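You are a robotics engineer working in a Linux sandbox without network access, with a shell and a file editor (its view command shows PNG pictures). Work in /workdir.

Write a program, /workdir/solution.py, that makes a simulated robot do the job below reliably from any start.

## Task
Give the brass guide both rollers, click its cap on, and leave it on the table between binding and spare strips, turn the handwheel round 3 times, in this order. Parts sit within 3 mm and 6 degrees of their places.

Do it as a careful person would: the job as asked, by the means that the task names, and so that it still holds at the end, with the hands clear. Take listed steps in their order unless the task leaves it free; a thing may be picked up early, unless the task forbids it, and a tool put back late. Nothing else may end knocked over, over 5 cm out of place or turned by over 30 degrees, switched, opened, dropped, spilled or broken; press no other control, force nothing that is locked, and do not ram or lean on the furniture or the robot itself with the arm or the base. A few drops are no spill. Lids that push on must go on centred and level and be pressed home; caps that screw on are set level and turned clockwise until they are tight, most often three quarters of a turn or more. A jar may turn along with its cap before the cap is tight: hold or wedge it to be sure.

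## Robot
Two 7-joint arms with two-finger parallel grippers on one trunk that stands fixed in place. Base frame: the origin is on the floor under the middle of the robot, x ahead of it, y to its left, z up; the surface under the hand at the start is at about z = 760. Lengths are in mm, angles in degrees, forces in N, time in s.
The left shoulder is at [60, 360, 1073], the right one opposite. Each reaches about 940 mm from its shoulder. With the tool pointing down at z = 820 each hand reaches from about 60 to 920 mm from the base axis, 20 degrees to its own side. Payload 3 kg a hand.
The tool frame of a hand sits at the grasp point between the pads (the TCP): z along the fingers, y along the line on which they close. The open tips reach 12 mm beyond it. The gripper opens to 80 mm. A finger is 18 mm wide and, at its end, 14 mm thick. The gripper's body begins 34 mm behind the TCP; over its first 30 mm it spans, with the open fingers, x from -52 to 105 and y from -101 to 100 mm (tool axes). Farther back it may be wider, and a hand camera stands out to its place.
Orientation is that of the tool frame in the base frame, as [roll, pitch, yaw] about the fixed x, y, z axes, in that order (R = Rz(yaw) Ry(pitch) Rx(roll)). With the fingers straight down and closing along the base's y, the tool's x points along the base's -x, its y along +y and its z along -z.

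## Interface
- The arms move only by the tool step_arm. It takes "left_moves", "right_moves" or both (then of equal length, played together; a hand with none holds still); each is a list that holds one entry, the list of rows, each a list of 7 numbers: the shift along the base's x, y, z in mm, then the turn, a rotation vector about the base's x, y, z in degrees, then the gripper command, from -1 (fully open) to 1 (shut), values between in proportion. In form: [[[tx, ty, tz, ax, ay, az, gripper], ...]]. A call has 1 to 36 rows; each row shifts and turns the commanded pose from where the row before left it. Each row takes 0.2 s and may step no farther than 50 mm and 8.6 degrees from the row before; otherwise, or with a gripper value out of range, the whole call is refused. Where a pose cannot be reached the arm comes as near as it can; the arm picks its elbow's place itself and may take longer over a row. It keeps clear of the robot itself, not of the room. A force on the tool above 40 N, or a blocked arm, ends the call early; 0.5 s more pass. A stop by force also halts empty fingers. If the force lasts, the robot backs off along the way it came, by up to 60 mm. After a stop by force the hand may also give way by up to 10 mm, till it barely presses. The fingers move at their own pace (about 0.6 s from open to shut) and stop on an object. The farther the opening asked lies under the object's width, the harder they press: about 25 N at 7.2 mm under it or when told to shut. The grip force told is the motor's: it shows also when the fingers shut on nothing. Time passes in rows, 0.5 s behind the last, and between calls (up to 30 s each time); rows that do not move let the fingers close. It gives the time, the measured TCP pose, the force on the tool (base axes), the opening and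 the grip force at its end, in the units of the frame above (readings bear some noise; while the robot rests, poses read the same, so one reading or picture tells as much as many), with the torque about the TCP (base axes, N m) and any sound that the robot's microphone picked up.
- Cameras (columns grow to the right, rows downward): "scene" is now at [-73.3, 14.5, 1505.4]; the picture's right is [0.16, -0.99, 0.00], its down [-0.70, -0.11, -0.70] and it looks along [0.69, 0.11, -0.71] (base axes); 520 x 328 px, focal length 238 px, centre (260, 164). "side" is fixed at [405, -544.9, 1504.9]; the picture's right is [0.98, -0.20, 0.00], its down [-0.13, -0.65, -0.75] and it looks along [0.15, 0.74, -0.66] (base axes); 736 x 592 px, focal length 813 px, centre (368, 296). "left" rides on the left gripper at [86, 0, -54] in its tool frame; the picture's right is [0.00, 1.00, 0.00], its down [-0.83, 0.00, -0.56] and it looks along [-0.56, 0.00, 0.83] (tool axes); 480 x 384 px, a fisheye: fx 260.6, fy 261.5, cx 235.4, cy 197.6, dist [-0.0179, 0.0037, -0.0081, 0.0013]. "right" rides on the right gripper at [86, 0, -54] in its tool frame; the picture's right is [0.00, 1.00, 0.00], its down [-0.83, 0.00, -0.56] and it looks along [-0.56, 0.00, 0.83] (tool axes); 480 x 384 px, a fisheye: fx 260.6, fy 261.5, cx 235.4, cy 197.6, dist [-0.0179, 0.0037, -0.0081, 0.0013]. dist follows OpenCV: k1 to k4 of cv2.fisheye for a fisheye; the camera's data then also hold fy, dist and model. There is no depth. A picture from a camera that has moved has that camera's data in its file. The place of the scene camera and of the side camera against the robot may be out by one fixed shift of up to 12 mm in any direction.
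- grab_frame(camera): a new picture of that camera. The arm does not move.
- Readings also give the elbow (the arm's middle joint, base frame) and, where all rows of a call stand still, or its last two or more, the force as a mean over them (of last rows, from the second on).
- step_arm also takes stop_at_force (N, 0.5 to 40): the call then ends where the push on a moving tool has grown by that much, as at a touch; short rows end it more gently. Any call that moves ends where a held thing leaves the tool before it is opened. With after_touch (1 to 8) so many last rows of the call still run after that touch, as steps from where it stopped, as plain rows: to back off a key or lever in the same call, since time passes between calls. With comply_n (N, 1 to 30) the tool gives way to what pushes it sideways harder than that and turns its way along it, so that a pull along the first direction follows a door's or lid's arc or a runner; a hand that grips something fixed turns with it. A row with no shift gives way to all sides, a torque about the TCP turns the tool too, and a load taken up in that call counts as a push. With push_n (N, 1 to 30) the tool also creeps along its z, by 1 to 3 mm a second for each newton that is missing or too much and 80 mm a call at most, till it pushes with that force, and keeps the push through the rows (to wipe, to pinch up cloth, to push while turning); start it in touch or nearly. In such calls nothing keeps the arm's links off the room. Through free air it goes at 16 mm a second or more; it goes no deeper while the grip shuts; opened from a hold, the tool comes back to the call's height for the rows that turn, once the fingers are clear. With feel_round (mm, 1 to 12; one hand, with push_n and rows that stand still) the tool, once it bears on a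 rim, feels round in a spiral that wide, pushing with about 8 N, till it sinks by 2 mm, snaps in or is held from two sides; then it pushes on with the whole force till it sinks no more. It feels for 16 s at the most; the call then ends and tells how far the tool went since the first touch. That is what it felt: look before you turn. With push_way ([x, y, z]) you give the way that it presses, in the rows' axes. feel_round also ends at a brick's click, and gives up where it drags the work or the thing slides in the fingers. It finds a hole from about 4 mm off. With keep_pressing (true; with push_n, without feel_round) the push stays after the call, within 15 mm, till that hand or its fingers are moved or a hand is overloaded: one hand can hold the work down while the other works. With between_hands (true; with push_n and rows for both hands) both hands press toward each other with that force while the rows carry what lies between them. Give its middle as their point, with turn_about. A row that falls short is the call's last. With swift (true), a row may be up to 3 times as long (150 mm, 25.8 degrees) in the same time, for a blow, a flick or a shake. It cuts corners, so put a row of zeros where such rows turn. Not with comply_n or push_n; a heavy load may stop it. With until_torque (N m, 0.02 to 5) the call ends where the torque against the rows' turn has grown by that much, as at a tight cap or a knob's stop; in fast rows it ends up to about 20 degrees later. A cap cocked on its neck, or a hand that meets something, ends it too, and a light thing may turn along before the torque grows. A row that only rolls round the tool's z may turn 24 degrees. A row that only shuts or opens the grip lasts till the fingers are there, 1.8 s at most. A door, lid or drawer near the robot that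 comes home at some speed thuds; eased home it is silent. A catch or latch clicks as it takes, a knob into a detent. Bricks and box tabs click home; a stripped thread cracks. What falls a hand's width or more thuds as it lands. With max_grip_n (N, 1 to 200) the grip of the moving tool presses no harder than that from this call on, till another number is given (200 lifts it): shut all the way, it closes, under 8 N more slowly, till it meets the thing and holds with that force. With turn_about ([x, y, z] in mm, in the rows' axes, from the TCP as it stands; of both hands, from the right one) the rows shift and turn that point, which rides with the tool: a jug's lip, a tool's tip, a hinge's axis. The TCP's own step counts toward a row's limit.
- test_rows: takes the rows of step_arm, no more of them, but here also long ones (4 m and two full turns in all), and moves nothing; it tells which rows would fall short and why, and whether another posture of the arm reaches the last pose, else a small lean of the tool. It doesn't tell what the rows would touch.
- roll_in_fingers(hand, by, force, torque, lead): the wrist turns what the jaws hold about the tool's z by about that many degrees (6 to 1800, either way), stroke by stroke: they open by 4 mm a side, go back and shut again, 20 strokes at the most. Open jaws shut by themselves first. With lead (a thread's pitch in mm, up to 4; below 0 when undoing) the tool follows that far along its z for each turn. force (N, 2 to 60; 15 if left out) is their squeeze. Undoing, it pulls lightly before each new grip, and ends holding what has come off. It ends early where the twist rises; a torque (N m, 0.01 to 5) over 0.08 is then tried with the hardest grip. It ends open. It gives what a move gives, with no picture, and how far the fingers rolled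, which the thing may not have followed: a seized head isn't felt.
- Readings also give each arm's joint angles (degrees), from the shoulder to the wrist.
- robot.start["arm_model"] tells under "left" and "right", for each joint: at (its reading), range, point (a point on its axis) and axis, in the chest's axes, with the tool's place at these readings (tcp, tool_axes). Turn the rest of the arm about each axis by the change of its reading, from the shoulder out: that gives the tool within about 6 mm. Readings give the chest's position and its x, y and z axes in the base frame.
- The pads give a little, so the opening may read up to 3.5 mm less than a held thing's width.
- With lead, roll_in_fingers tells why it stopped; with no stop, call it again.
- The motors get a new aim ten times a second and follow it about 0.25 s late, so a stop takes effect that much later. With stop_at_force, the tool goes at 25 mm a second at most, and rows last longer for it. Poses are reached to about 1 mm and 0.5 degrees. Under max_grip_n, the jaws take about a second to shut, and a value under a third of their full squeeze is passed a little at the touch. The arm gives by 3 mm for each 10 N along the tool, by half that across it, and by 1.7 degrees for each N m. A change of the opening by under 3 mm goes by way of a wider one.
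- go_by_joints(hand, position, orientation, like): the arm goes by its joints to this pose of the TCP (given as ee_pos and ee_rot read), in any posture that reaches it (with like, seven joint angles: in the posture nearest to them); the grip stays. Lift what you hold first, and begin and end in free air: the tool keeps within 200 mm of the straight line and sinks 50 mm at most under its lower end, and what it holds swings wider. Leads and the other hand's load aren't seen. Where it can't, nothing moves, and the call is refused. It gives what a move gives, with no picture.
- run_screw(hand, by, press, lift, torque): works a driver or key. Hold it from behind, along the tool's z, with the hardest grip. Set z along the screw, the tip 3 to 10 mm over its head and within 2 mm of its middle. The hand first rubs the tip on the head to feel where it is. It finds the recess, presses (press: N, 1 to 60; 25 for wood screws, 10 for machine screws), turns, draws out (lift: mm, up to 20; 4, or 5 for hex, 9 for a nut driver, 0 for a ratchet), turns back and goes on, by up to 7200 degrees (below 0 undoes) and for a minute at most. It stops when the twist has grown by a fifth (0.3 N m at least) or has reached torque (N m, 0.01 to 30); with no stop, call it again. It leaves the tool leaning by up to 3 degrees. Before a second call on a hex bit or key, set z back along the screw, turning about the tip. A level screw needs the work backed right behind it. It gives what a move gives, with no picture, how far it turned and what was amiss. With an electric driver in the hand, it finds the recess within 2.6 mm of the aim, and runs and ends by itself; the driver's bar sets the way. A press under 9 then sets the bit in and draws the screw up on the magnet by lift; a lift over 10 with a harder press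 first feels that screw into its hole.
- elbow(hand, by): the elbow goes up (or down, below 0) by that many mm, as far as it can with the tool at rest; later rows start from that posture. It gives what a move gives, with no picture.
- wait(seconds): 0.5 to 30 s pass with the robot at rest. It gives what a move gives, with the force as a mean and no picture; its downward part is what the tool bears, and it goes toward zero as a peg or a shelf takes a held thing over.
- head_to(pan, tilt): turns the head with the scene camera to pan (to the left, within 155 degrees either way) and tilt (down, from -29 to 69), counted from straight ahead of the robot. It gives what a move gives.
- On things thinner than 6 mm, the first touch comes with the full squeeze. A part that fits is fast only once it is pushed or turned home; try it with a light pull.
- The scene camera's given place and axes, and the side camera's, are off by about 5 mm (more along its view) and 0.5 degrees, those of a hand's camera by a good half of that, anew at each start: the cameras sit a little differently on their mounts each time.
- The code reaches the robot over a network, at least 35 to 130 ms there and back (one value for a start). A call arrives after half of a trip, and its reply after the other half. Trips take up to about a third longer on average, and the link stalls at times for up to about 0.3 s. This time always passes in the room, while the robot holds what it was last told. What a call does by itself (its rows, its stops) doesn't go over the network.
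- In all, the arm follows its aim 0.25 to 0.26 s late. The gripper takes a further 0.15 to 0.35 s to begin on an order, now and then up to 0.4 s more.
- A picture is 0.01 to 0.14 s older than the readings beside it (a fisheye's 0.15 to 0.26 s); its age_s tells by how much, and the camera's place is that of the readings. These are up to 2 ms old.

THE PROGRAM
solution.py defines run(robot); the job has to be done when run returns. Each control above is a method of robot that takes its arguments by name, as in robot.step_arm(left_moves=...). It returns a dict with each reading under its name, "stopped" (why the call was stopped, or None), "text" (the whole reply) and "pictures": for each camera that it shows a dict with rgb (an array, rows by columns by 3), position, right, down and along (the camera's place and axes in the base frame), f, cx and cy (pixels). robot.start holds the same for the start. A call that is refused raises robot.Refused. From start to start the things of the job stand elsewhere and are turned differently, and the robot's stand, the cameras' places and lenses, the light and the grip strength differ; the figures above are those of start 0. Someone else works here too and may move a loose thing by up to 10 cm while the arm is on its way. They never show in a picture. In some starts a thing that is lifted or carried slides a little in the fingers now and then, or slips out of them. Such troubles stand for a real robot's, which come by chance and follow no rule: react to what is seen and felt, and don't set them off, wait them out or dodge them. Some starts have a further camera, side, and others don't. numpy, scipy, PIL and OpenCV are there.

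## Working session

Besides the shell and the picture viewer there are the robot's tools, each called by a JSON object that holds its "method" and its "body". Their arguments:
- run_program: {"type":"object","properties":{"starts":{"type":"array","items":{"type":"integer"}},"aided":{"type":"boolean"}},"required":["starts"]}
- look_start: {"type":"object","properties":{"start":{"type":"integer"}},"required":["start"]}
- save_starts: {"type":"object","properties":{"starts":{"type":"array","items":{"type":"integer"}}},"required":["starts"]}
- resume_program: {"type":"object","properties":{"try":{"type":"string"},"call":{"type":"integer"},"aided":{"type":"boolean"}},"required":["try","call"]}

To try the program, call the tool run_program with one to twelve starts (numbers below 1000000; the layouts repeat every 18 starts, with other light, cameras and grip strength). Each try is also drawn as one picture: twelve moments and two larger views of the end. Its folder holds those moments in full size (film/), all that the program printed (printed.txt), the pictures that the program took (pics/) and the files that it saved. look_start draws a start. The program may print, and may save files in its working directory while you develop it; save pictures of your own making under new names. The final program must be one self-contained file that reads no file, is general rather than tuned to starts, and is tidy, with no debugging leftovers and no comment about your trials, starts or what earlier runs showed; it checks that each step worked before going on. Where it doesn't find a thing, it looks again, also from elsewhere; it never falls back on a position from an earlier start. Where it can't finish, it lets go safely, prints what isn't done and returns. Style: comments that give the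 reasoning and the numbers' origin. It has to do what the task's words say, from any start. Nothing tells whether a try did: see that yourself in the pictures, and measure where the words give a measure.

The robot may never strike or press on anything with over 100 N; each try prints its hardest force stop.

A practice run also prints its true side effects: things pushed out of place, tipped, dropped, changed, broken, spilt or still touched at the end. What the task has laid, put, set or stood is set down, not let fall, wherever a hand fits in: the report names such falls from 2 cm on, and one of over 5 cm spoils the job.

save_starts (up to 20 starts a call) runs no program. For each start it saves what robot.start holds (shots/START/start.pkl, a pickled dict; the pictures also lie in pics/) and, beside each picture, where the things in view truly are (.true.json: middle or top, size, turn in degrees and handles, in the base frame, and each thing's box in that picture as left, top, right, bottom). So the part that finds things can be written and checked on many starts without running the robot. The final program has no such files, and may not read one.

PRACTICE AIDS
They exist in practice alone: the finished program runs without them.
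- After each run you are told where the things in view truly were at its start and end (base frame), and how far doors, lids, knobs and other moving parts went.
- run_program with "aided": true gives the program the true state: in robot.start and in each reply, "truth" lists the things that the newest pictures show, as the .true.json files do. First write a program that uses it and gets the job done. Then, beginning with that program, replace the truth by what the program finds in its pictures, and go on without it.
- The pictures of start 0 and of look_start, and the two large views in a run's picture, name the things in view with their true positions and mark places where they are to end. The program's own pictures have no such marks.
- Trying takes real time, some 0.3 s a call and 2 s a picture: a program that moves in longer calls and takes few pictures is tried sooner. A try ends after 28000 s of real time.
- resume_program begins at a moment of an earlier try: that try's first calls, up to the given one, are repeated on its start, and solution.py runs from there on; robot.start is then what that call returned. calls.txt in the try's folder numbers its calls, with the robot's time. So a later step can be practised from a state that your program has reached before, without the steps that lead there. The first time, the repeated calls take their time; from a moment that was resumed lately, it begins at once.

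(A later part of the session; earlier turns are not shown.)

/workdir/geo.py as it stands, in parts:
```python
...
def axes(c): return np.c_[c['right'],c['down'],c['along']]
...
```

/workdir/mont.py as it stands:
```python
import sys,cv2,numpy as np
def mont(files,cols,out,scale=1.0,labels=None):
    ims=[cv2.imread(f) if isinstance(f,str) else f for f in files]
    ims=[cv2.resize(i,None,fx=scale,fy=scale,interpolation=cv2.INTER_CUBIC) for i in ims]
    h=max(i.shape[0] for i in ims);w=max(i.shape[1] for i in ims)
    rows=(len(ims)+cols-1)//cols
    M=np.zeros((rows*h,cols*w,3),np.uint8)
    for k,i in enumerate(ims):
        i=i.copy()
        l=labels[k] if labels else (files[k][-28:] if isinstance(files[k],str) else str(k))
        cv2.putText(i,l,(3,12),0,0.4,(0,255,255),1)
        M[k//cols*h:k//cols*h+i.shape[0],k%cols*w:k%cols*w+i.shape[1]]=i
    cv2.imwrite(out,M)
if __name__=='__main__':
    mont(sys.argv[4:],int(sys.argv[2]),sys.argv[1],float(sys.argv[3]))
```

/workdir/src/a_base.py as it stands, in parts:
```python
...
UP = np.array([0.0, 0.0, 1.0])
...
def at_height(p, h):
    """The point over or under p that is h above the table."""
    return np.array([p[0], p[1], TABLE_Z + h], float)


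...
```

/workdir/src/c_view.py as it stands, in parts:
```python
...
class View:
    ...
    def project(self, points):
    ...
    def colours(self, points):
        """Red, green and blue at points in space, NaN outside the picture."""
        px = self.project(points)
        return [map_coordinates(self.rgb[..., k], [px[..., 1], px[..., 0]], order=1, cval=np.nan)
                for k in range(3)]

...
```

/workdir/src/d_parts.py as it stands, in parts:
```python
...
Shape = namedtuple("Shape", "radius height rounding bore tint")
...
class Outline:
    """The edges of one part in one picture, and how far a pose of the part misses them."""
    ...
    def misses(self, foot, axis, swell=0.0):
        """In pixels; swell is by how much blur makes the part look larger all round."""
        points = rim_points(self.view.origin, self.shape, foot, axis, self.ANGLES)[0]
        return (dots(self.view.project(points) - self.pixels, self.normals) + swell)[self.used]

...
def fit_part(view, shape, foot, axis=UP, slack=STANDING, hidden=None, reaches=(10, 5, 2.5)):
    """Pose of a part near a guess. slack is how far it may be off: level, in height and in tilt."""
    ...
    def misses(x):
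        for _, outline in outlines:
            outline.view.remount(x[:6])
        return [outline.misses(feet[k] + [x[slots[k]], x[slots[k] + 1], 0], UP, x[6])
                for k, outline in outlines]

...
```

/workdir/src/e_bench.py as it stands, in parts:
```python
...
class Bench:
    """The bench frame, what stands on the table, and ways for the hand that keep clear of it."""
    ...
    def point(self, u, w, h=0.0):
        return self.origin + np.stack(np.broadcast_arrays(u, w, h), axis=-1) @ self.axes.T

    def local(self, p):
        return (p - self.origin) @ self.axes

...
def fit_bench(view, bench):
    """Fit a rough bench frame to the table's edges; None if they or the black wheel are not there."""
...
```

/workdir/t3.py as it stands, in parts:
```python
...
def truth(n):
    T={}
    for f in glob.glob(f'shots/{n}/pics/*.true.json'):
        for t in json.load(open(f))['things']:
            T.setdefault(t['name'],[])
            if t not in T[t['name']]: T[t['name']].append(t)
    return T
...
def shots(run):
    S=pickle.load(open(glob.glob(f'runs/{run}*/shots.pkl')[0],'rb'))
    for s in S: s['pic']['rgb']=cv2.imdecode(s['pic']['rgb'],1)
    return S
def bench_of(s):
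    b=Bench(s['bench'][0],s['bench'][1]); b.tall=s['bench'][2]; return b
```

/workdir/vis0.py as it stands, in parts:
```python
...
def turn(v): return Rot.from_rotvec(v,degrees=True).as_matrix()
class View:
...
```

```bash
cd /workdir && cat src/g_job.py dev.py show.py t3.py
```

```text
# -------------------------------------------------------------------------------------- the job

LEANS = (0.0, -12.0, -20.0, -25.0, 15.0, 30.0)
OVER_PIN = PIN_TOP + 6.0        # height of the fingertips that passes over every part
CARRY = {"roller": 20.0, "cap": 20.0, "guide": 12.0}
OPENING = {"roller": 54.0, "cap": 30.0, "guide": 26.0}
GRIP = 25.0
TURNS = 3

# What is in the hand: its kind, its foot and axis in tool axes, and where it was taken from.
Load = namedtuple("Load", "kind foot axis source")


class Job:
    def __init__(self, robot):
        self.robot = robot
        self.hand = Hand(robot)
        self.mount = np.zeros(6)
        self.bench = self.place = self.load = None
        self.parts, self.felt = [], []
        self.turned = 0.0

    # Moving about.

    def boxes(self, but=None):
        tops = {"roller": ROLLER.height, "cap": CAP.height}
        boxes = self.bench.tall + self.felt
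        for part in self.parts:
            if part is not but:
                shape = shape_of(part.kind, part.level)
                boxes.append(self.bench.post(part.foot, shape.radius, shape.height))
                if part.kind == "guide":
                    top = CAP_SEAT + CAP.height if part.level == 3 else PIN_TOP
                    boxes.append(self.bench.post(part.foot, CAP.radius, top))
        return boxes

    def travel(self, goal, but=None):
        """Go to a stance round whatever is in the way; a load stays low and over the table."""
        start, front = self.hand.stance, self.bench.yaw + 90
        if self.load:
            rows, heights = (-170, -110, -50), {round(s[2] - TABLE_Z) for s in (start, goal)}
        else:
            rows, heights = (-250, -160, -60), (OVER_PIN + 20, 170, 300)
        via = np.array([stance_at(self.bench.point(u, w, h), front + yaw, lean)
                        for u in (-210, -150, -90, -30, 50, 150, 250, 340) for w in rows for h in heights
                        for yaw in range(-135, 136, 45) for lean in {round(start[4]), round(goal[4])}])
        boxes, load = self.boxes(but), ROLLER.radius if self.load and self.load.kind == "roller" else 0
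        legs = self.bench.route(start, goal, via,
                                lambda s: self.bench.room(*poses_of(s), self.hand.width, boxes, load))
        if legs is None:
            raise Trouble("there is no clear way for the arm")
        for leg in legs:
            self.hand.go(leg, 15.0 if self.load else 30.0)

    def best_stance(self, foot, tips, lean, opening, but):
        """The roomiest stance over a spot with that lean, and its cost; the cost is infinite if
        none is clear at all the heights tips of the fingertips. It stands at the first of them.
        """
        turns = np.arange(-180, 180, 15.0)
        stances = np.array([[stance_at(at_height(foot, h + tips_below_tcp(lean)), self.bench.yaw + 90 + yaw, lean)
                             for yaw in turns] for h in tips])
        room = np.min([self.bench.room(*poses_of(s), opening, self.boxes(but)) for s in stances], axis=0)
        # Room beyond 15 mm gains nothing; an upright hand with the camera to the front is the plainest.
        cost = np.where(room > 1, 0.04 * abs(turns) + 0.15 * abs(lean) - np.minimum(room, 15), np.inf)
        return stances[0, cost.argmin()], cost.min()

    def view_from(self, u, w, h, yaw, lean):
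        self.travel(stance_at(self.bench.point(u, w, h), self.bench.yaw + yaw, lean))
        return self.look()

    # Looking.

    def look(self):
        return View(self.robot.grab_frame(camera="left")["pictures"]["left"], self.mount)

    def park_right_arm(self):
        """Beside its own shoulder the right hand neither blocks the left arm nor hides the table."""
        way = SHOULDER * [1, -1, 1] + [270, -40, 130] - self.robot.start["right_ee_pos"]
        rows = int(np.linalg.norm(way) // 35) + 1
        self.hand.take(self.robot.step_arm(right_moves=[[[*(way / rows).tolist(), 0, 0, 0, -1]] * rows]))

    def find_table(self):
        """Look down from 420 mm over the table, which is above all that stands on it."""
        can = None
        for x, y in ((580, -10), (540, 60), (600, 130), (500, -70), (480, 150)):
            self.hand.go(stance_at(at_height((x, y), 420), 135, 15), 35.0)
            view = self.look()
            bench = find_bench(view)
            can = bench and find_can(view, bench)
            if bench:
                self.bench, self.overview = bench, view
            if can:
                break
        if self.bench is None:
            raise Trouble("the sewing machine's table is not to be seen")
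        self.bench.tall += can or []

    @property
    def guide(self):
        return next((part for part in self.parts if part.kind == "guide"), None)

    def loose(self, kind):
        return [part for part in self.parts if part.kind == kind]

    def all_found(self):
        guide = self.guide
        return (len(self.loose("guide")) == 1 and len(self.loose("roller")) == 2 - min(guide.level, 2)
                and len(self.loose("cap")) == (guide.level < 3))

    def survey(self):
        """Look over the table from its front until every part is accounted for."""
        self.parts = []
        for u, w, yaw in ((-60, -200, 90), (100, -200, 90), (-190, -200, 90), (300, -200, 110),
                          (-130, -130, 140), (-130, -130, 50), (30, -230, 60), (-20, -230, 130)):
            try:
                seen = find_parts(self.view_from(u, w, 170, yaw, -12), self.bench)
            except Trouble:
                continue
            # There is one guide and one cap, so a newer sighting of them overrules an older one.
            kinds = {part.kind for part in seen} - {"roller"}
            self.parts = seen + [old for old in self.parts if old.kind not in kinds
                                 and all(apart(old.foot, new.foot) > 24 for new in seen)]
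            if self.all_found():
                return
        raise Trouble("not all parts of the guide are to be seen")

    def calibrate_camera(self):
        """Look at the parts from several sides and heights, and take the camera's error from that."""
        roller = min(self.loose("roller") or self.parts,
                     key=lambda part: apart(part.foot, self.bench.point(-110, -160)))
        u, w, _ = self.bench.local(roller.foot)
        sightings = []
        for h, yaw, lean in ((150, 90, 0), (62, 30, 0), (62, 90, 0), (62, 150, 0), (62, 195, 0), (70, 90, 30)):
            try:
                view = self.view_from(u, w, h, yaw, lean)
            except Trouble:
                continue
            view.remount(np.zeros(6))
            for seen in find_parts(view, self.bench):
                sightings += [(k, view, shape_of(part.kind, part.level), seen.foot)
                              for k, part in enumerate(self.parts)
                              if part.kind == seen.kind and apart(part.foot, seen.foot) < 20]
        if sum(self.parts[k] is roller for k, *_ in sightings) < 4:
            raise Trouble("the camera could not be checked")
        mount, miss = calibrate(sightings)
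        if miss > 1.2:
            raise Trouble("the pictures for checking the camera disagree")
        self.mount = mount
        self.overview.remount(mount)
        bench = fit_bench(self.overview, self.bench)
        if bench:
            bench.tall += find_can(self.overview, bench) or self.bench.tall[len(bench.tall):]
            self.bench = bench

    def find_place(self):
        for u, w, h, yaw in ((330, -190, 120, 120), (300, -200, 170, 100), (360, -220, 150, 140)):
            place = find_gap(self.view_from(u, w, h, yaw, -12), self.bench)
            if place is not None:
                return place
        raise Trouble("the binding and the spare strips are not to be seen")

    def sight(self, part, view, hidden=None):
        """Find a part again in a close picture, also if someone has moved it, and note its place."""
        seen = examine(view, part, hidden)
        if seen.score < 0.75:
            others = [other for other in self.parts if other is not part]
            found = [new for new in find_parts(view, self.bench, hidden)
                     if new.kind == part.kind and all(apart(new.foot, old.foot) > 15 for old in others)]
            if not found:
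                raise Trouble(f"the {part.kind} is not where it was")
            seen = min(found, key=lambda new: apart(new.foot, part.foot))
        self.parts = [seen if other is part else other for other in self.parts]
        return seen

    # Handling.

    def load_pose(self):
        return self.hand.position + self.hand.rotation @ self.load.foot, self.hand.rotation @ self.load.axis

    def check_load(self, view):
        """Measure how the load sits in the fingers now. Gives a test for what it hides."""
        shape = shape_of(self.load.kind, 2)
        fit = fit_part(view, shape, *self.load_pose(), (1, 5, 5), behind(self.hand.fingers()))
        self.fitted = fit
        if self.hand.width < 8 or fit.score < 0.5:
            raise Trouble(f"the {self.load.kind} is no longer in the fingers as it was taken")
        return behind(self.hand.fingers() + [rim_points(view.origin, shape, fit.foot, fit.axis, Outline.ANGLES)[0]])

    def pick(self, part, goal, goal_tips, goal_part):
        """Take a part off the table, with a lean of the hand that will also do at the goal.

        The guide is taken by its cap. The fingertips feel for what the gripped piece stands on.
        """
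        floor, opening = seat(2) if part.kind == "guide" else 0.0, OPENING[part.kind]
        hover = max(OVER_PIN, floor + CAP.height + 10)
        self.hand.open_to(opening)
        for _ in range(5):
            plans = [(self.best_stance(part.foot, (hover, floor + 1), lean, opening, part),
                      self.best_stance(goal, goal_tips, lean, opening, goal_part)[1]) for lean in LEANS]
            (stance, cost), later = min(plans, key=lambda plan: plan[0][1] + plan[1])
            if not np.isfinite(cost + later):
                raise Trouble(f"the hand has no room at the {part.kind}")
            self.travel(stance, part)
            part = self.sight(part, self.look())
            if apart(part.foot, stance) > 10:
                continue
            tips = TABLE_Z + floor + tips_below_tcp(stance[4])
            stance[:3] = *part.foot[:2], tips + (ROLLER if part.kind == "roller" else CAP).height + 7
            self.hand.go(stance)
            part = self.sight(part, self.look())
            if apart(part.foot, stance) < 3:
                break
            self.hand.rise(hover + TABLE_Z + tips_below_tcp(stance[4]) - stance[2])
        else:
            raise Trouble(f"the {part.kind} keeps moving")
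        stance[:3] = *part.foot[:2], tips - 5
        self.hand.sink(stance)
        if self.hand.position[2] > tips + 3.5:
            sides = self.hand.rotation[:, 1] * (opening / 2 + 7)
            self.felt += [self.bench.post(part.foot + side, 3, self.hand.position[2] - tips + floor)
                          for side in (sides, -sides)]
            raise Trouble(f"something lies under the fingers beside the {part.kind}")
        stance[2] = self.hand.position[2] + (1.0 if part.kind == "roller" else 2.0)
        self.hand.go(stance)
        self.hand.shut(GRIP)
        wanted = 2 * (ROLLER if part.kind == "roller" else CAP).radius
        if not wanted - 4 < self.hand.width < wanted + 1.5:
            raise Trouble(f"the fingers missed the {part.kind}")
        # Shutting centres the part between the pads.
        foot = (part.foot - self.hand.position) @ self.hand.rotation * [1, 0, 1]
        self.load = Load(part.kind, foot, UP @ self.hand.rotation, part.foot)
        self.parts = [other for other in self.parts if other is not part]
        self.check_load(self.look())
        self.hand.rise(CARRY[part.kind])
        self.check_load(self.look())

    def stance_for_load(self, stance, foot):
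        """The stance with that yaw and lean that has the load's foot at a point."""
        return np.r_[foot - attitude(*stance[3:]) @ self.load.foot, stance[3:]]

    def let_go(self):
        self.hand.open_to(OPENING[self.load.kind])
        self.load = None
        self.hand.rise(CAP.height + 12)

    def put_on_pin(self):
        """Thread the held roller or cap on the guide's pin and press it home."""
        kind, guide = self.load.kind, self.guide
        home = CAP_SEAT if kind == "cap" else seat(guide.level)
        for _ in range(5):
            stance, cost = self.best_stance(guide.foot, (OVER_PIN, home), self.hand.stance[4], OPENING[kind], guide)
            if not np.isfinite(cost):
                raise Trouble("the hand has no room at the guide")
            self.travel(self.stance_for_load(stance, guide.foot + (OVER_PIN + 4) * UP))
            view = self.look()
            guide = self.sight(guide, view, self.check_load(view))
            if apart(guide.foot, stance) > 10:
                continue
            self.hand.go(self.stance_for_load(stance, guide.foot + OVER_PIN * UP))
            view = self.look()
            guide = self.sight(guide, view, self.check_load(view))
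            if apart(guide.foot, self.load_pose()[0]) < 2.5:
                break
        else:
            raise Trouble(f"the {kind} could not be brought over the pin")
        self.hand.heard = ""
        self.hand.go(self.stance_for_load(stance, guide.foot + (PIN_TOP + 3) * UP))
        for force in (3.0, 6.0):
            if self.load_pose()[0][2] - TABLE_Z > home + 1:
                self.hand.sink(self.stance_for_load(stance, guide.foot + (home - 2) * UP), 1.0, force)
        if kind == "cap" or self.load_pose()[0][2] - TABLE_Z > home + 1:
            self.hand.follow([], rest=2, push_n=20 if kind == "cap" else 8, feel_round=2, push_way=[0, 0, -1])
        if self.load_pose()[0][2] - TABLE_Z > home + 2.5:
            raise Trouble(f"the {kind} did not go down the pin")
        self.let_go()
        seated = guide._replace(level=guide.level + 1)
        self.parts = [seated if other is guide else other for other in self.parts]
        if self.sight(seated, self.look()).level != seated.level:
            raise Trouble(f"the {kind} is not on the guide")

    def put_down(self, spot):
        """Stand the load on the table, by touch."""
        kind = self.load.kind
        tips = seat(2) if kind == "guide" else 0.0
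        stance, cost = self.best_stance(spot, (tips + CARRY[kind], tips + 1, tips + 30), self.hand.stance[4],
                                        OPENING[kind], None)
        if not np.isfinite(cost):
            raise Trouble(f"the hand has no room to put the {kind} down")
        self.travel(self.stance_for_load(stance, spot + CARRY[kind] * UP))
        self.check_load(self.look())
        if not self.hand.sink(self.stance_for_load(stance, spot - 4 * UP), step=1.0):
            raise Trouble(f"the {kind} did not meet the table")
        self.let_go()
        self.parts.append(Part(kind, spot, 3 if kind == "guide" else 0, 0))
        self.sight(self.parts[-1], self.look())

    def recover(self):
        """Empty the hand without dropping anything, and lift it clear of the parts."""
        if self.load and self.hand.width > 8:
            try:
                if self.load.kind != "guide":
                    self.hand.rise(max(0.0, OVER_PIN - (self.load_pose()[0][2] - TABLE_Z)))
                    self.travel(self.stance_for_load(self.hand.stance, self.load.source + CARRY[self.load.kind] * UP))
            except Trouble:
                pass
            self.hand.sink(self.stance_for_load(self.hand.stance, at_height(self.load_pose()[0], -4)))
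        if self.hand.grip > 0.9:
            self.hand.open_to(self.hand.width + 14)
        self.load, self.parts = None, []
        self.hand.rise(max(0.0, TABLE_Z + OVER_PIN + 25 - self.hand.stance[2]))

    def guide_is_placed(self):
        return self.guide.level == 3 and self.place is not None and apart(self.guide.foot, self.place) < 10

    def build_and_place(self):
        """Do whichever step is next by what lies on the table, and look anew after any trouble."""
        setbacks = 0
        while True:
            try:
                if not self.all_found():
                    self.survey()
                guide = self.guide
                if not self.mount.any():
                    self.calibrate_camera()
                    self.survey()
                elif guide.level < 3:
                    part = min(self.loose("roller" if guide.level < 2 else "cap"),
                               key=lambda part: apart(part.foot, guide.foot))
                    self.pick(part, guide.foot, (OVER_PIN, seat(guide.level)), guide)
                    self.put_on_pin()
                elif self.place is None:
                    self.place = self.find_place()
                elif not self.guide_is_placed():
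                    self.pick(guide, self.place, (seat(2), seat(2) + 30), guide)
                    self.put_down(self.place)
                else:
                    return
            except Trouble as trouble:
                setbacks += 1
                print(f"Setback: {trouble}.")
                self.recover()
                if setbacks == 5:
                    raise

    # The handwheel.

    def measure_wheel(self):
        """The middle of the wheel's rim, and the angle of its mark."""
        axle = -self.bench.axes[:, 0]
        for u, w, h, lean in ((-75, -10, 230, 40), (-70, -35, 240, 45), (-60, 10, 260, 40)):
            view = self.view_from(u, w, h, 0, lean)
            fit = fit_part(view, WHEEL, self.bench.point(11, 0, AXLE_HEIGHT), axle, (4, 2, 0))
            centre = fit.foot + axle * WHEEL.height / 2
            self.fitted = fit
            if fit.score > 0.4:
                return centre, find_mark(view, centre, axle, 0)
        raise Trouble("the handwheel is not to be seen")

    def turn_wheel(self):
        """Turn the wheel in strokes, top toward the operator as the machine runs.

        The wheel is as wide as the jaws open, so they pinch it along a chord, 25 mm off its axle,
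        with the fingers 25 degrees off the axle's line to keep the wrist off the oil can.
        """
        self.hand.open_to(FULL_OPENING)
        centre, first_mark = self.measure_wheel()
        axle, upright = -self.bench.axes[:, 0], attitude(self.bench.yaw, 65.0)

        def poses(angles, off):
            angles, off = np.broadcast_arrays(np.atleast_1d(angles), off)
            spin = turn(angles[:, None] * axle)
            return centre + 3.5 * axle + off[:, None] * (spin @ UP), spin @ upright

        def arc(start, end, off):
            return zip(*poses(np.linspace(start, end, int(abs(end - start) // 6) + 2), off))

        def read_mark(angle):
            mark = find_mark(self.look(), centre, axle, angle)
            if mark is not None and first_mark is not None:
                self.turned += wrapped(mark - first_mark - self.turned)
            self.mark = mark
            return mark is not None

        boxes = [box for box in self.boxes() if box != WHEEL_BOX]
        angles = np.arange(0.0, 131.0, 5.0)
        clear = np.min([self.bench.room(*poses(angles, off), FULL_OPENING, boxes) for off in (25, 55)], axis=0) > 0
        longest = angles[np.argmin(np.r_[clear, False]) - 1]
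        if not clear[:10].all():
            raise Trouble("the hand has no room at the handwheel")
        self.travel(stance_at(poses(0.0, 70)[0][0], self.bench.yaw, 65.0))
        self.hand.glide(zip(*poses(0.0, [62, 55])))
        for _ in range(40):
            left = 360 * TURNS + 8 - self.turned
            if left < 5:
                return
            stroke = left / np.ceil(left / longest)
            self.hand.follow(zip(*poses(0.0, np.arange(52, 24, -3))), rest=1, stop_at_force=5)
            self.hand.shut(15)
            gripped = self.hand.width > 60
            if gripped and not self.hand.follow(arc(0.0, stroke, 25), rest=1):
                self.turned += stroke
            self.hand.open_to(FULL_OPENING)
            self.hand.glide(zip(*poses(stroke, [35, 45, 55])))
            read_mark(stroke)
            self.hand.glide(arc(stroke, 0.0, 55))
            read_mark(0.0)
        raise Trouble("the handwheel does not follow the hand")


def run(robot):
    job = Job(robot)
    try:
        job.park_right_arm()
        job.find_table()
        job.build_and_place()
        job.turn_wheel()
        job.hand.rise(40)
        job.view_from(-60, -200, 300, 90, 0)
        print("Done.")
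    except Trouble as trouble:
        print(f"Not done: {trouble}.")


# ---- dev tail
import pickle,time,functools
SH=[]; LOG=open('log.txt','w')
def L(*a):
    LOG.write(' '.join(str(x) for x in a)+'\n'); LOG.flush()
np.set_printoptions(precision=2,suppress=True,linewidth=200)
def _wrap(cls,name,after):
    f=getattr(cls,name)
    @functools.wraps(f)
    def g(self,*a,**k):
        try: r=f(self,*a,**k)
        except Trouble as e:
            L('  !!',name,e); raise
        after(self,r,*a,**k); return r
    setattr(cls,name,g)
def _look(j,v):
    import sys
    who=[sys._getframe(k).f_code.co_name for k in range(2,6)]; who=[w for w in who if w not in('g','view_from')][0]
    SH.append(dict(tag=who,p=j.hand.position,rot=j.hand.rotation,pic=dict(v.picture,rgb=cv2.imencode('.png',np.asarray(v.picture['rgb']))[1]),mount=j.mount.copy(),load=j.load and tuple(j.load),width=j.hand.width,bench=j.bench and (j.bench.origin,j.bench.yaw,j.bench.tall),t=j.hand.reply['t']))
    LOG.write(f"[{len(SH)-1} t{j.hand.reply['t']:.0f}]")
_wrap(Job,'look',_look)
def P(p): return f'{p.kind}{p.level}{p.foot[:2]}s{p.score:.2f}'
_wrap(Job,'survey',lambda j,r:L('survey',*map(P,j.parts)))
_wrap(Job,'sight',lambda j,r,p,*a:L('  sight',P(r),'moved',(r.foot-p.foot)[:2]))
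_wrap(Job,'find_table',lambda j,r:L('table',j.bench.origin,j.bench.yaw,len(j.bench.tall)))
_wrap(Job,'calibrate_camera',lambda j,r:L('mount',j.mount,j.bench.origin,j.bench.yaw,np.array(j.bench.tall[-1])))
_wrap(Job,'find_place',lambda j,r:L('place',r,j.bench.local(r)))
_wrap(Job,'measure_wheel',lambda j,r:L('wheel',r,j.fitted.score))
def _cl(j,r,v):
    f=j.fitted; R=j.hand.rotation; p=(f.foot-j.hand.position)@R
    L('  load',j.load.kind,'off',p-j.load.foot,'tilt',np.degrees(np.cross(j.load.axis,f.axis@R)),f's{f.score:.2f}','w',j.hand.width,'F',j.hand.force)
_wrap(Job,'check_load',_cl)
_wrap(Job,'travel',lambda j,r,g,*a:L(' travel',j.bench.local(g[:3]).round(),g[3:],np.round(j.hand.reply['left_joint angles'])))
_wrap(Hand,'sink',lambda h,r,s,*a,**k:L('  sink',r,h.position-s[:3],'z',h.position[2],h.force))
_wrap(Hand,'shut',lambda h,r,f:L('  shut',h.width,h.force))
def _fo(h,r,*a,**k):
    x=[l for l in h.reply['text'].splitlines() if l.startswith(('heard','the left tool'))]
    if (r and 'as much as was asked' not in r) or x: L('  follow',(r or '')[:110],x,h.position,h.force,h.width)
_wrap(Hand,'follow',_fo)
_fm=find_mark
def find_mark(*a):
    r=_fm(*a); L('  mark',a[3],r); return r
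_cal=calibrate
def calibrate(s):
    t=time.process_time(); r=_cal(s); L('  calib',len(s),r,time.process_time()-t); return r
_run=run
def run(robot):
    try: _run(robot)
    finally: pickle.dump(SH,open('shots.pkl','wb'))
import sys,glob,pickle,cv2
from mont import mont
S=pickle.load(open(glob.glob(f'runs/{sys.argv[1]}*/shots.pkl')[0],'rb'))
idx=[int(k) for k in sys.argv[2].split(',')]; crop=len(sys.argv)>3 and sys.argv[3]=='c'
ims=[cv2.imdecode(S[k]['pic']['rgb'],1)[...,::-1] for k in idx]
if crop: ims=[i[124:384,106:366] for i in ims]
mont([i.copy() for i in ims],min(len(ims),5 if crop else 3),'v/a.png',1.0 if crop else 0.85,[f'{k} {S[k]["tag"]}' for k in idx])
import glob,json,time
for f in sorted(glob.glob('src/*.py')): exec(open(f).read())
def truth(n):
    T={}
    for f in glob.glob(f'shots/{n}/pics/*.true.json'):
        for t in json.load(open(f))['things']:
            T.setdefault(t['name'],[])
            if t not in T[t['name']]: T[t['name']].append(t)
    return T
if __name__=='__main__':
  for j in ([43.8,49.6,-7.1,86.8,7.8,44.,78.6],):
    pass
  s=stance_at(np.array([618,-73,790.]),225,0)
  print(arm_shape(*poses_of(s[None]),32)[2], arm_shape(*poses_of(s[None]+[0,0,0,35,0]),32)[2])
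  for n in range(18):
    T=truth(n); B=Bench(at_height(T['handwheel'][0]['pivot'],0),45.)
    can=[B.post(B.point(-265,97),42,110),(-267,-267,-36,97,110,190,6)]
    G=np.array(T['brass guide'][0]['centre']); parts=[np.array(t['centre']) for t in T['guide roller']+T['guide cap']]
    boxes=FIXED_BOXES+[WHEEL_BOX]+can
    line=f'{n:2d}'
    for name,P,hs,op in [('G',G,(4,45),54)]+[('R' if k<2 else 'C',p,(1,45),54 if k<2 else 32) for k,p in enumerate(parts)]+[('T',B.point(355,-145),(30,70),32)]:
        u,w,_=B.local(P); line+=f' |{name}({u:4.0f},{w:4.0f})'
        for lean in (0,-12,-25,15,30):
            yaws=np.arange(0,360,15.)
            r=np.min([B.room(*poses_of(np.array([stance_at(at_height(P,h+tips_below_tcp(lean)),y,lean) for y in yaws])),op,boxes) for h in hs],axis=0)
            line+=f' {max(-9,min(r.max(),99)):2.0f}'
    print(line)
import pickle
def shots(run):
    S=pickle.load(open(glob.glob(f'runs/{run}*/shots.pkl')[0],'rb'))
    for s in S: s['pic']['rgb']=cv2.imdecode(s['pic']['rgb'],1)
    return S
def bench_of(s):
    b=Bench(s['bench'][0],s['bench'][1]); b.tall=s['bench'][2]; return b
```

```bash
cd /workdir && tail -n 130 runs/012_start0/log.txt | head -60; python3 show.py 012 38,39,40,41,42,43
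```

```text
[37 t188]  load guide off [ 0.87 -0.69  1.36] tilt [ 1.78  4.2  -0.38] s0.71 w 15.3 F [ 0.07 -0.06 -0.61]
 travel [ 356. -140.   54.] [134.76 -12.  ] [-10.  62.  17.  65.  -8.  46. -43.]
[38 t194]  load guide off [ 0.39 -0.02  0.82] tilt [ 0.15  2.05 -0.03] s0.86 w 15.2 F [ 0.08  0.25 -0.71]
  sink True [-0.52  0.53  3.8 ] z 801.8 [-0.8 -0.2  0.4]
[39 t201]  sight guide3[854.21 330.51]s0.86 moved [-0.44  0.08]
 travel [-75. -10. 230.] [44.76 40.  ] [ 24.  40.  29.  82. -60.  77. -65.]
[40 t212] travel [-70. -35. 240.] [44.76 45.  ] [ 24.  34.  28.  89. -63.  77. -62.]
[41 t214]  mark 0 -0.030407124239647962
wheel (array([698.25, -19.23, 958.01]), np.float64(-0.030407124239647962)) 0.4523809523809524
 travel [ -5.  -2. 268.] [44.76 65.  ] [ 31.  41.  19.  79. -79.  85. -62.]
  shut 76.0 [-6.44  5.44  0.26]
[42 t232]  mark 120.88888888888889 92.72094587596996
[43 t237]  mark 0.0 14.457915901932578
  shut 76.9 [-4.62  3.11  1.03]
[44 t252]  mark 119.27907521931421 75.76178890090041
[45 t257]  mark 0.0 None
  shut 74.8 [-6.29  4.95 -0.27]
[46 t272]  mark 126.5259754968575 84.82903950142583
[47 t277]  mark 0.0 15.06637412958251
  shut 76.2 [-5.58  3.5   0.99]
[48 t292]  mark 119.21146874957532 109.1259378042835
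[49 t297]  mark 0.0 None
  shut 70.2 [-12.64  10.06   5.76]
[50 t312]  mark 122.35545688393461 None
[51 t317]  mark 0.0 None
  shut 76.3 [-5.35  4.9   1.22]
[52 t332]  mark 122.35545688393461 73.4846797985962
[53 t337]  mark 0.0 18.30937760703083
  shut 76.8 [-2.01  2.19  0.05]
[54 t351]  mark 118.27670254478825 104.81359463918369
[55 t356]  mark 0.0 None
  shut 75.4 [-6.47  4.9   1.09]
[56 t371]  mark 124.63119964731534 77.45171742140437
[57 t376]  mark 0.0 16.9952343912962
  shut 75.6 [-5.56  4.37  0.63]
[58 t390]  mark 118.49572641407735 77.00303393946177
[59 t396]  mark 0.0 22.742441312391108
  shut 75.0 [-5.97  4.72  1.43]
[60 t410]  mark 117.53785859389488 133.5083278202819
[61 t415]  mark 0.0 16.763872854416874
  shut 74.1 [-5.5   4.29  1.26]
[62 t429]  mark 118.53428667022392 None
[63 t434]  mark 0.0 19.722618045786376
  shut 76.3 [-6.53  5.35  1.33]
[64 t449]  mark 118.04116247166233 None
[65 t454]  mark 0.0 26.792472531621687
  shut 75.3 [-5.45  4.08  0.13]
[66 t469]  mark 116.86285339068978 134.57345573942968
[67 t474]  mark 0.0 18.51877502499471
  shut 75.6 [-6.38  5.25  0.59]
[68 t488]  mark 118.2418029751276 None
[69 t494]  mark 0.0 20.244875320324038
  shut 74.7 [-8.59  4.87  0.92]
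[70 t508]  mark 117.95411959257272 None
[71 t513]  mark 0.0 24.788203946600984
  shut 75.8 [-6.36  5.38  0.83]
[72 t527]  mark 117.19689815485988 121.30801251804732
[73 t532]  mark 0.0 15.48251771308934
  shut 74.7 [-5.6   4.15  0.83]
[74 t546]  mark 118.74784586044518 78.00028795981594
```

View /workdir/v/a.png

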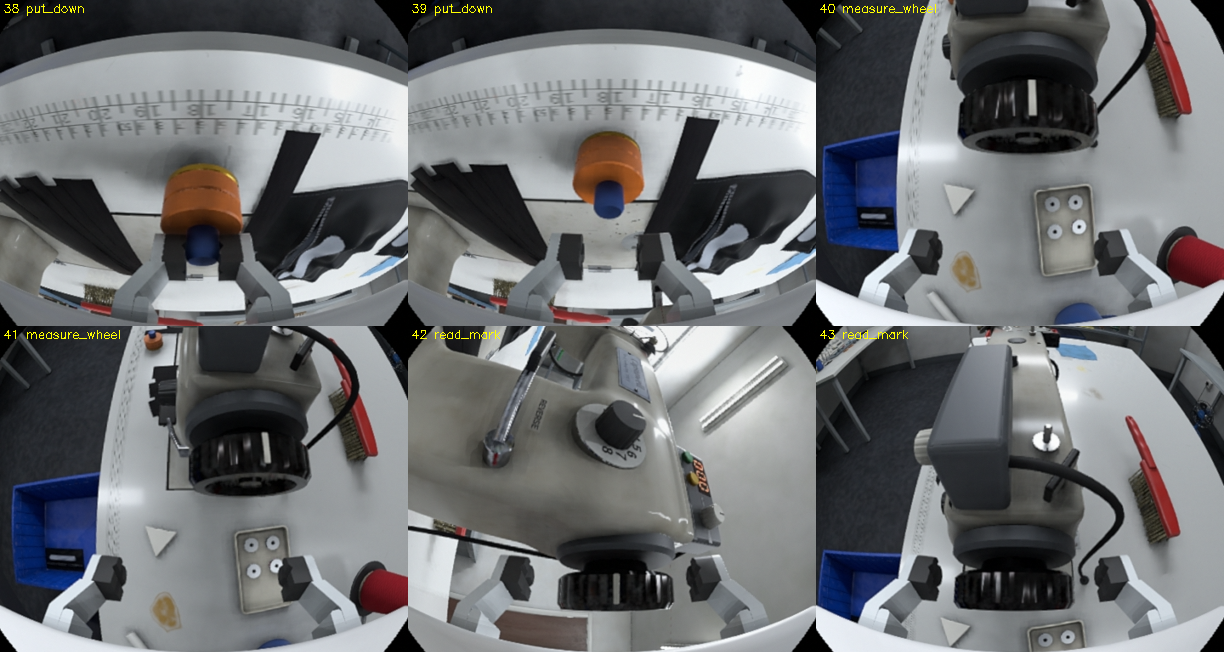

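```bash
cd /workdir && cat > t6.py <<'E'
from t3 import *
from mont import mont
S=shots('012')
T=truth(0); print(T['handwheel'])
piv=np.array(T['handwheel'][0]['pivot']); B=Bench(at_height(piv,0),45.)
ims=[]
for k in (40,41,42,43):
    s=S[k]; v=View(s['pic'],s['mount'])
    z=3
    im=cv2.resize(np.clip((np.clip(v.rgb,0,None)**0.6)*220,0,255).astype(np.uint8),None,fx=z,fy=z,interpolation=cv2.INTER_CUBIC)
    a=np.radians(np.arange(0,360,6))
    for u,c in ((-14,(255,0,0)),(11,(0,255,0))):
        P=B.point(u,40*np.cos(a),202+40*np.sin(a))
        for x,y in v.project(P): cv2.circle(im,(int((x+.5)*z),int((y+.5)*z)),1,c,-1)
    cx,cy=v.project(B.point(0,0,202)); cx=int(cx*z); cy=int(cy*z)
    im=cv2.copyMakeBorder(im,300,300,300,300,0)
    ims.append(im[cy+300-220:cy+300+180,cx+300-300:cx+300+300].copy())
mont(ims,2,'v/a.png',1.0,['40','41','42','43'])
E
python3 t6.py | tail -3
```

```text
[{'name': 'handwheel', 'centre': [698.0, -16.0, 962.0], 'handles': [[695.0, -19.0, 962.0]], 'moves': 'turns', 'axis': [-0.71, -0.71, 0.0], 'pivot': [697.0, -18.0, 962.0], 'now': 0.0, 'shut_open': [0.0, 360.0], 'box': [505, 288, 589, 366]}, {'name': 'handwheel', 'centre': [698.0, -16.0, 962.0], 'handles': [[695.0, -19.0, 962.0]], 'moves': 'turns', 'axis': [-0.71, -0.71, 0.0], 'pivot': [697.0, -18.0, 962.0], 'now': 0.0, 'shut_open': [0.0, 360.0], 'box': [291, 116, 310, 137]}, {'name': 'handwheel', 'centre': [698.0, -16.0, 962.0], 'handles': [[695.0, -19.0, 962.0]], 'moves': 'turns', 'axis': [-0.71, -0.71, 0.0], 'pivot': [697.0, -18.0, 962.0], 'now': 0.0, 'shut_open': [0.0, 360.0], 'box': [329, 137, 391, 198]}, {'name': 'handwheel', 'centre': [698.0, -16.0, 962.0], 'handles': [[695.0, -19.0, 962.0]], 'moves': 'turns', 'axis': [-0.71, -0.71, 0.0], 'pivot': [697.0, -18.0, 962.0], 'now': 0.0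, 'shut_open': [0.0, 360.0], 'box': [51, 195, 86, 243]}]
```

View /workdir/v/a.png

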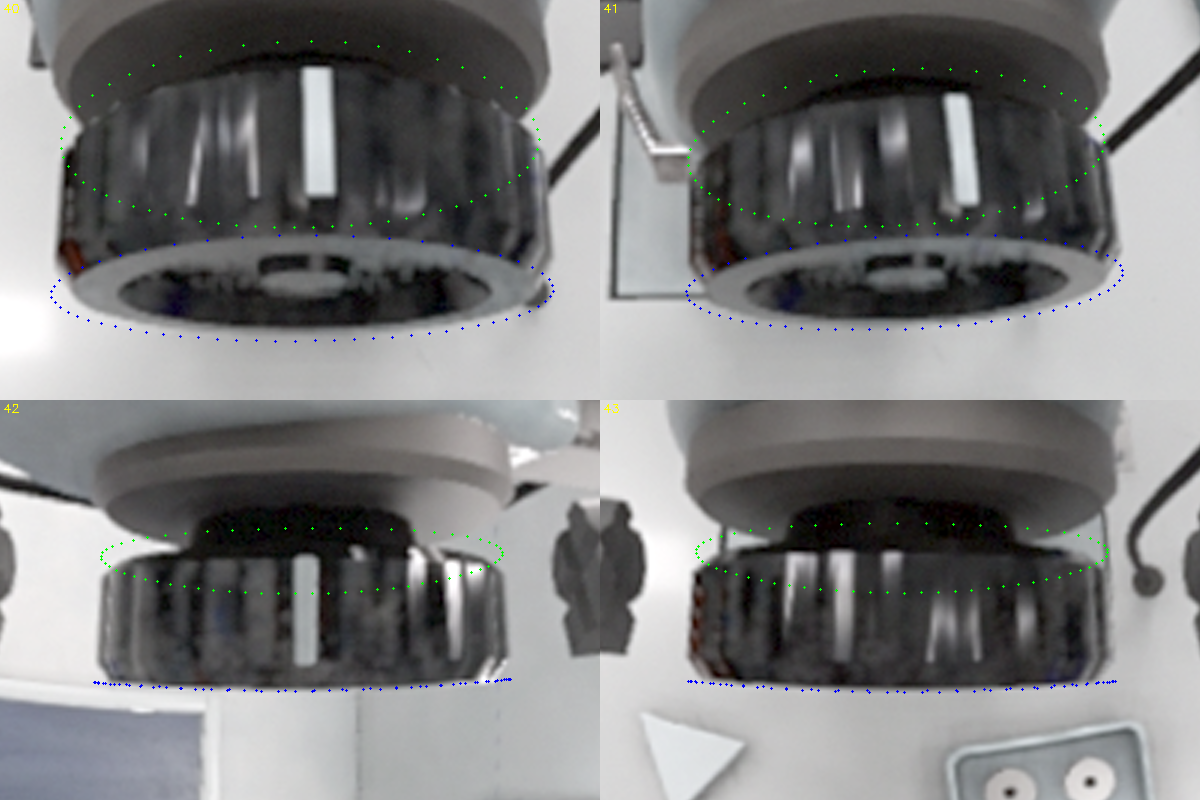

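```bash
cd /workdir && cat t5.py | head -40; cat > t6.py <<'E'
from t3 import *
from mont import mont
np.set_printoptions(precision=2,suppress=True,linewidth=200)
S=shots('012')
B=Bench(np.array([696.6,-17.7,760]),45.)
WHEEL=Shape(40.0,25.0,4.0,0.0,(-1,0,0))
b=bench_of(S[40]); axle=-b.axes[:,0]
for k in (40,41):
    s=S[k]; v=View(s['pic'],s['mount'])
    foot=b.point(11,0,202)
    for slack in ((5,0,0),(5,3,0)):
        f=fit_part(v,WHEEL,foot,axle,slack,lambda view,p:(p-foot)@axle<7)
        print(k,slack,B.local(f.foot),f.score)
def unroll(v,centre,axle):
    ang=np.arange(-75,75.1,.5)
    rim=centre+40*turn(ang[:,None]*axle)@UP
    return np.nan_to_num(v.colours(rim[None]+np.arange(-14,14.1,.35)[:,None,None]*axle)[1])
ims=[]
for k in (40,41,43,45):
    s=S[k]; v=View(s['pic'],s['mount'])
    ims.append(unroll(v,B.point(-1.5,0,202),-B.axes[:,0]))
ims.insert(2,np.minimum(ims[0],ims[1]))
im=np.clip(np.concatenate(ims)*300,0,255).astype(np.uint8)
cv2.imwrite('v/a.png',cv2.resize(im,None,fx=2.5,fy=2))
print(ims[0][40,135:166]); print(ims[0][:,150])
E
python3 t6.py | tail -12
```

```text
from t3 import *
import pickle,geo
from mont import mont
piv={23:(661.2,-53),27:(767.3,-17.7),35:(661.2,88.4)}
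ims=[]
for n in (23,35):
    S={s[0]:s for s in pickle.load(open(f'runs/009_start{n}/shots.pkl','rb'))}
    b=Bench(at_height(piv[n],0),45.)
    im=geo.ortho(S['gap'][3],b.point(0,0,1),b.axes[:,0],b.axes[:,1],(180,480),(-230,-30),0.5)
    im=geo.grid(im,(180,480),(-230,-30),0.5,20); cv2.rectangle(im,(int((324-180)*2),100),(int((396-180)*2),280),(255,0,255),1); ims.append(im)
mont(ims,2,'v/a.png')
40 (5, 0, 0) [ 12.95   0.97 202.  ] 0.6428571428571429
40 (5, 3, 0) [ 12.97   0.97 201.89] 0.6428571428571429
41 (5, 0, 0) [ 11.61   0.68 202.  ] 0.6923076923076923
41 (5, 3, 0) [ 11.7    0.76 201.47] 0.6923076923076923
[0.1  0.09 0.09 0.08 0.06 0.06 0.12 0.39 0.76 1.01 1.07 1.06 1.04 1.04 1.06 1.05 0.83 0.48 0.19 0.09 0.1  0.1  0.1  0.11 0.11 0.12 0.12 0.12 0.13 0.13 0.12]
[0.04 0.04 0.04 0.04 0.04 0.04 0.03 0.02 0.01 0.   0.   0.01 0.02 0.03 0.17 0.5  0.86 0.95 0.97 0.97 0.97 0.97 0.98 0.98 0.99 0.99 0.99 0.99 1.   1.01 1.01 1.01 1.02 1.02 1.02 1.03 1.03 1.04 1.04
 1.05 1.05 1.05 1.04 1.04 1.04 1.03 1.03 1.02 1.02 1.01 1.   0.99 0.99 0.98 0.98 0.96 0.96 0.96 0.96 0.97 0.93 0.74 0.45 0.2  0.08 0.06 0.06 0.06 0.06 0.06 0.05 0.04 0.06 0.08 0.12 0.18 0.26 0.3
 0.31 0.32 0.31]
```

View /workdir/v/a.png

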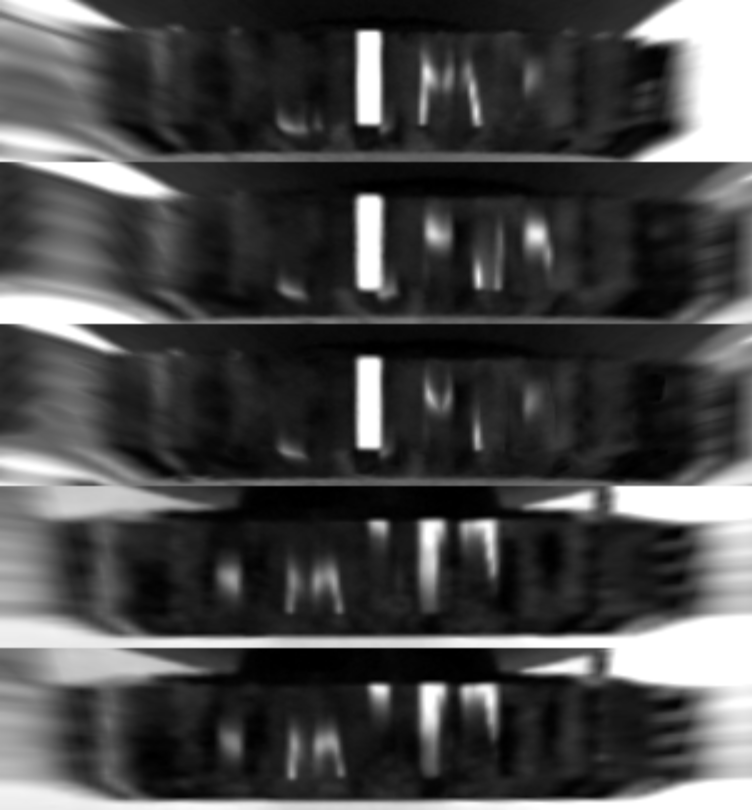

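```bash
cd /workdir && cat > t6.py <<'E'
from t3 import *
np.set_printoptions(precision=1,suppress=True,linewidth=200)
S=shots('012')
B=Bench(np.array([696.6,-17.7,760]),45.)
b=bench_of(S[40]); axle=-b.axes[:,0]
for W in (Shape(40.0,25.0,4.0,0.0,(-1,0,0)),Shape(39.5,25.0,5.0,0.0,(-1,0,0)),Shape(39.5,25.0,6.0,0.0,(-1,0,0)),Shape(40,25.0,7.0,0.0,(-1,0,0))):
  for k in (40,41):
    s=S[k]; v=View(s['pic'],s['mount'])
    foot=b.point(11,0,202); hid=lambda view,p:(p-foot)@axle<9
    f=fit_part(v,W,foot,axle,(5,0,0),hid)
    o=Outline(v,W,f.foot,axle,2.5,hid)
    print(W[:3],k,B.local(f.foot),round(f.score,2),o.seen.sum(),o.used.sum(),o.misses(f.foot,axle))
# bench constants
for k in range(3):
    print(S[k]['tag'])
v=View(S[0]['pic'],S[40]['mount']); bb=fit_bench(v,B); print(B.local(bb.origin),bb.yaw)
E
python3 t6.py | tail -13
```

```text
(40.0, 25.0, 4.0) 40 [ 13.   1. 202.] 0.65 26 26 [ 0.2  0.1 -0.  -0.6  0.9 -1.8 -2.2 -2.3  2.3 -2.7  0.2 -0.   0.7 -1.9 -2.3 -2.1 -2.1  0.7  0.3 -0.2  0.2 -0.2  0.1  0.  -0.1  0. ]
(40.0, 25.0, 4.0) 41 [ 11.6   0.7 202. ] 0.67 26 26 [ 0.9 -0.1  0.1  0.2  2.2 -0.5 -0.5 -0.5 -0.2  0.9  2.5 -0.3 -0.  -0.6  2.8  1.8  1.3  1.4  1.6  1.4  0.2  0.2  0.2  0.5  0.5  0.3]
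(39.5, 25.0, 5.0) 40 [ 12.6   0.4 202. ] 0.54 26 25 [ 0.3  0.3 -0.2 -0.1  0.4 -1.9 -2.3 -2.7  0.1 -2.2 -0.3  0.6 -2.1 -2.1 -2.  -1.8  0.9  0.5  0.   0.4 -0.  -0.   0.  -2.1 -2.1]
(39.5, 25.0, 5.0) 41 [ 11.5   1.  202. ] 0.62 26 26 [ 0.8 -0.2  0.   0.1  2.1 -0.8 -0.8 -0.9 -1.  -0.1  0.9 -1.6 -1.2 -0.9  1.9  1.5  0.9  1.2  1.4  1.2 -1.3 -1.2 -1.2 -0.1 -0.  -0.2]
(39.5, 25.0, 6.0) 40 [ 12.4   0.4 202. ] 0.57 28 27 [ 0.3  0.3 -0.1  0.   0.4 -2.  -2.3 -2.8 -2.8 -2.3 -0.2  0.6 -2.5 -2.3 -2.2 -1.8  1.   0.5  0.   0.5  0.  -0.  -0.   0.   2.  -2.2 -2.2]
(39.5, 25.0, 6.0) 41 [ 12.1   0.4 202. ] 0.58 26 26 [-0.4 -1.5 -1.1 -1.1  0.2  0.6 -2.5 -2.8 -2.7  1.4  0.2 -2.6 -2.1 -2.1  0.8  0.3 -0.2  0.   0.3  0.1 -0.3 -0.3 -0.2 -1.  -1.  -0.9]
(40, 25.0, 7.0) 40 [ 12.4   0.9 202. ] 0.68 28 27 [ 0.3  0.2 -0.2 -0.2  0.4 -1.9 -2.4 -2.8  0.  -0.2 -0.2  0.1 -2.8 -2.8 -2.5 -1.9  0.8  0.5 -0.1  0.3 -0.1 -0.1 -0.1 -0.1 -2.7 -0.2 -0.1]
(40, 25.0, 7.0) 41 [ 11.9   0.7 202. ] 0.69 26 26 [-0.2 -1.3 -0.9 -0.8  0.6  0.9 -2.2 -2.6 -2.8 -1.6 -0.  -2.7 -2.3 -2.   0.8  0.5 -0.   0.2  0.4  0.3  0.1  0.2  0.2  0.2  0.4  0.4]
find_table
survey
calibrate_camera
[1.4 4.1 0. ] 44.76543811709162
```

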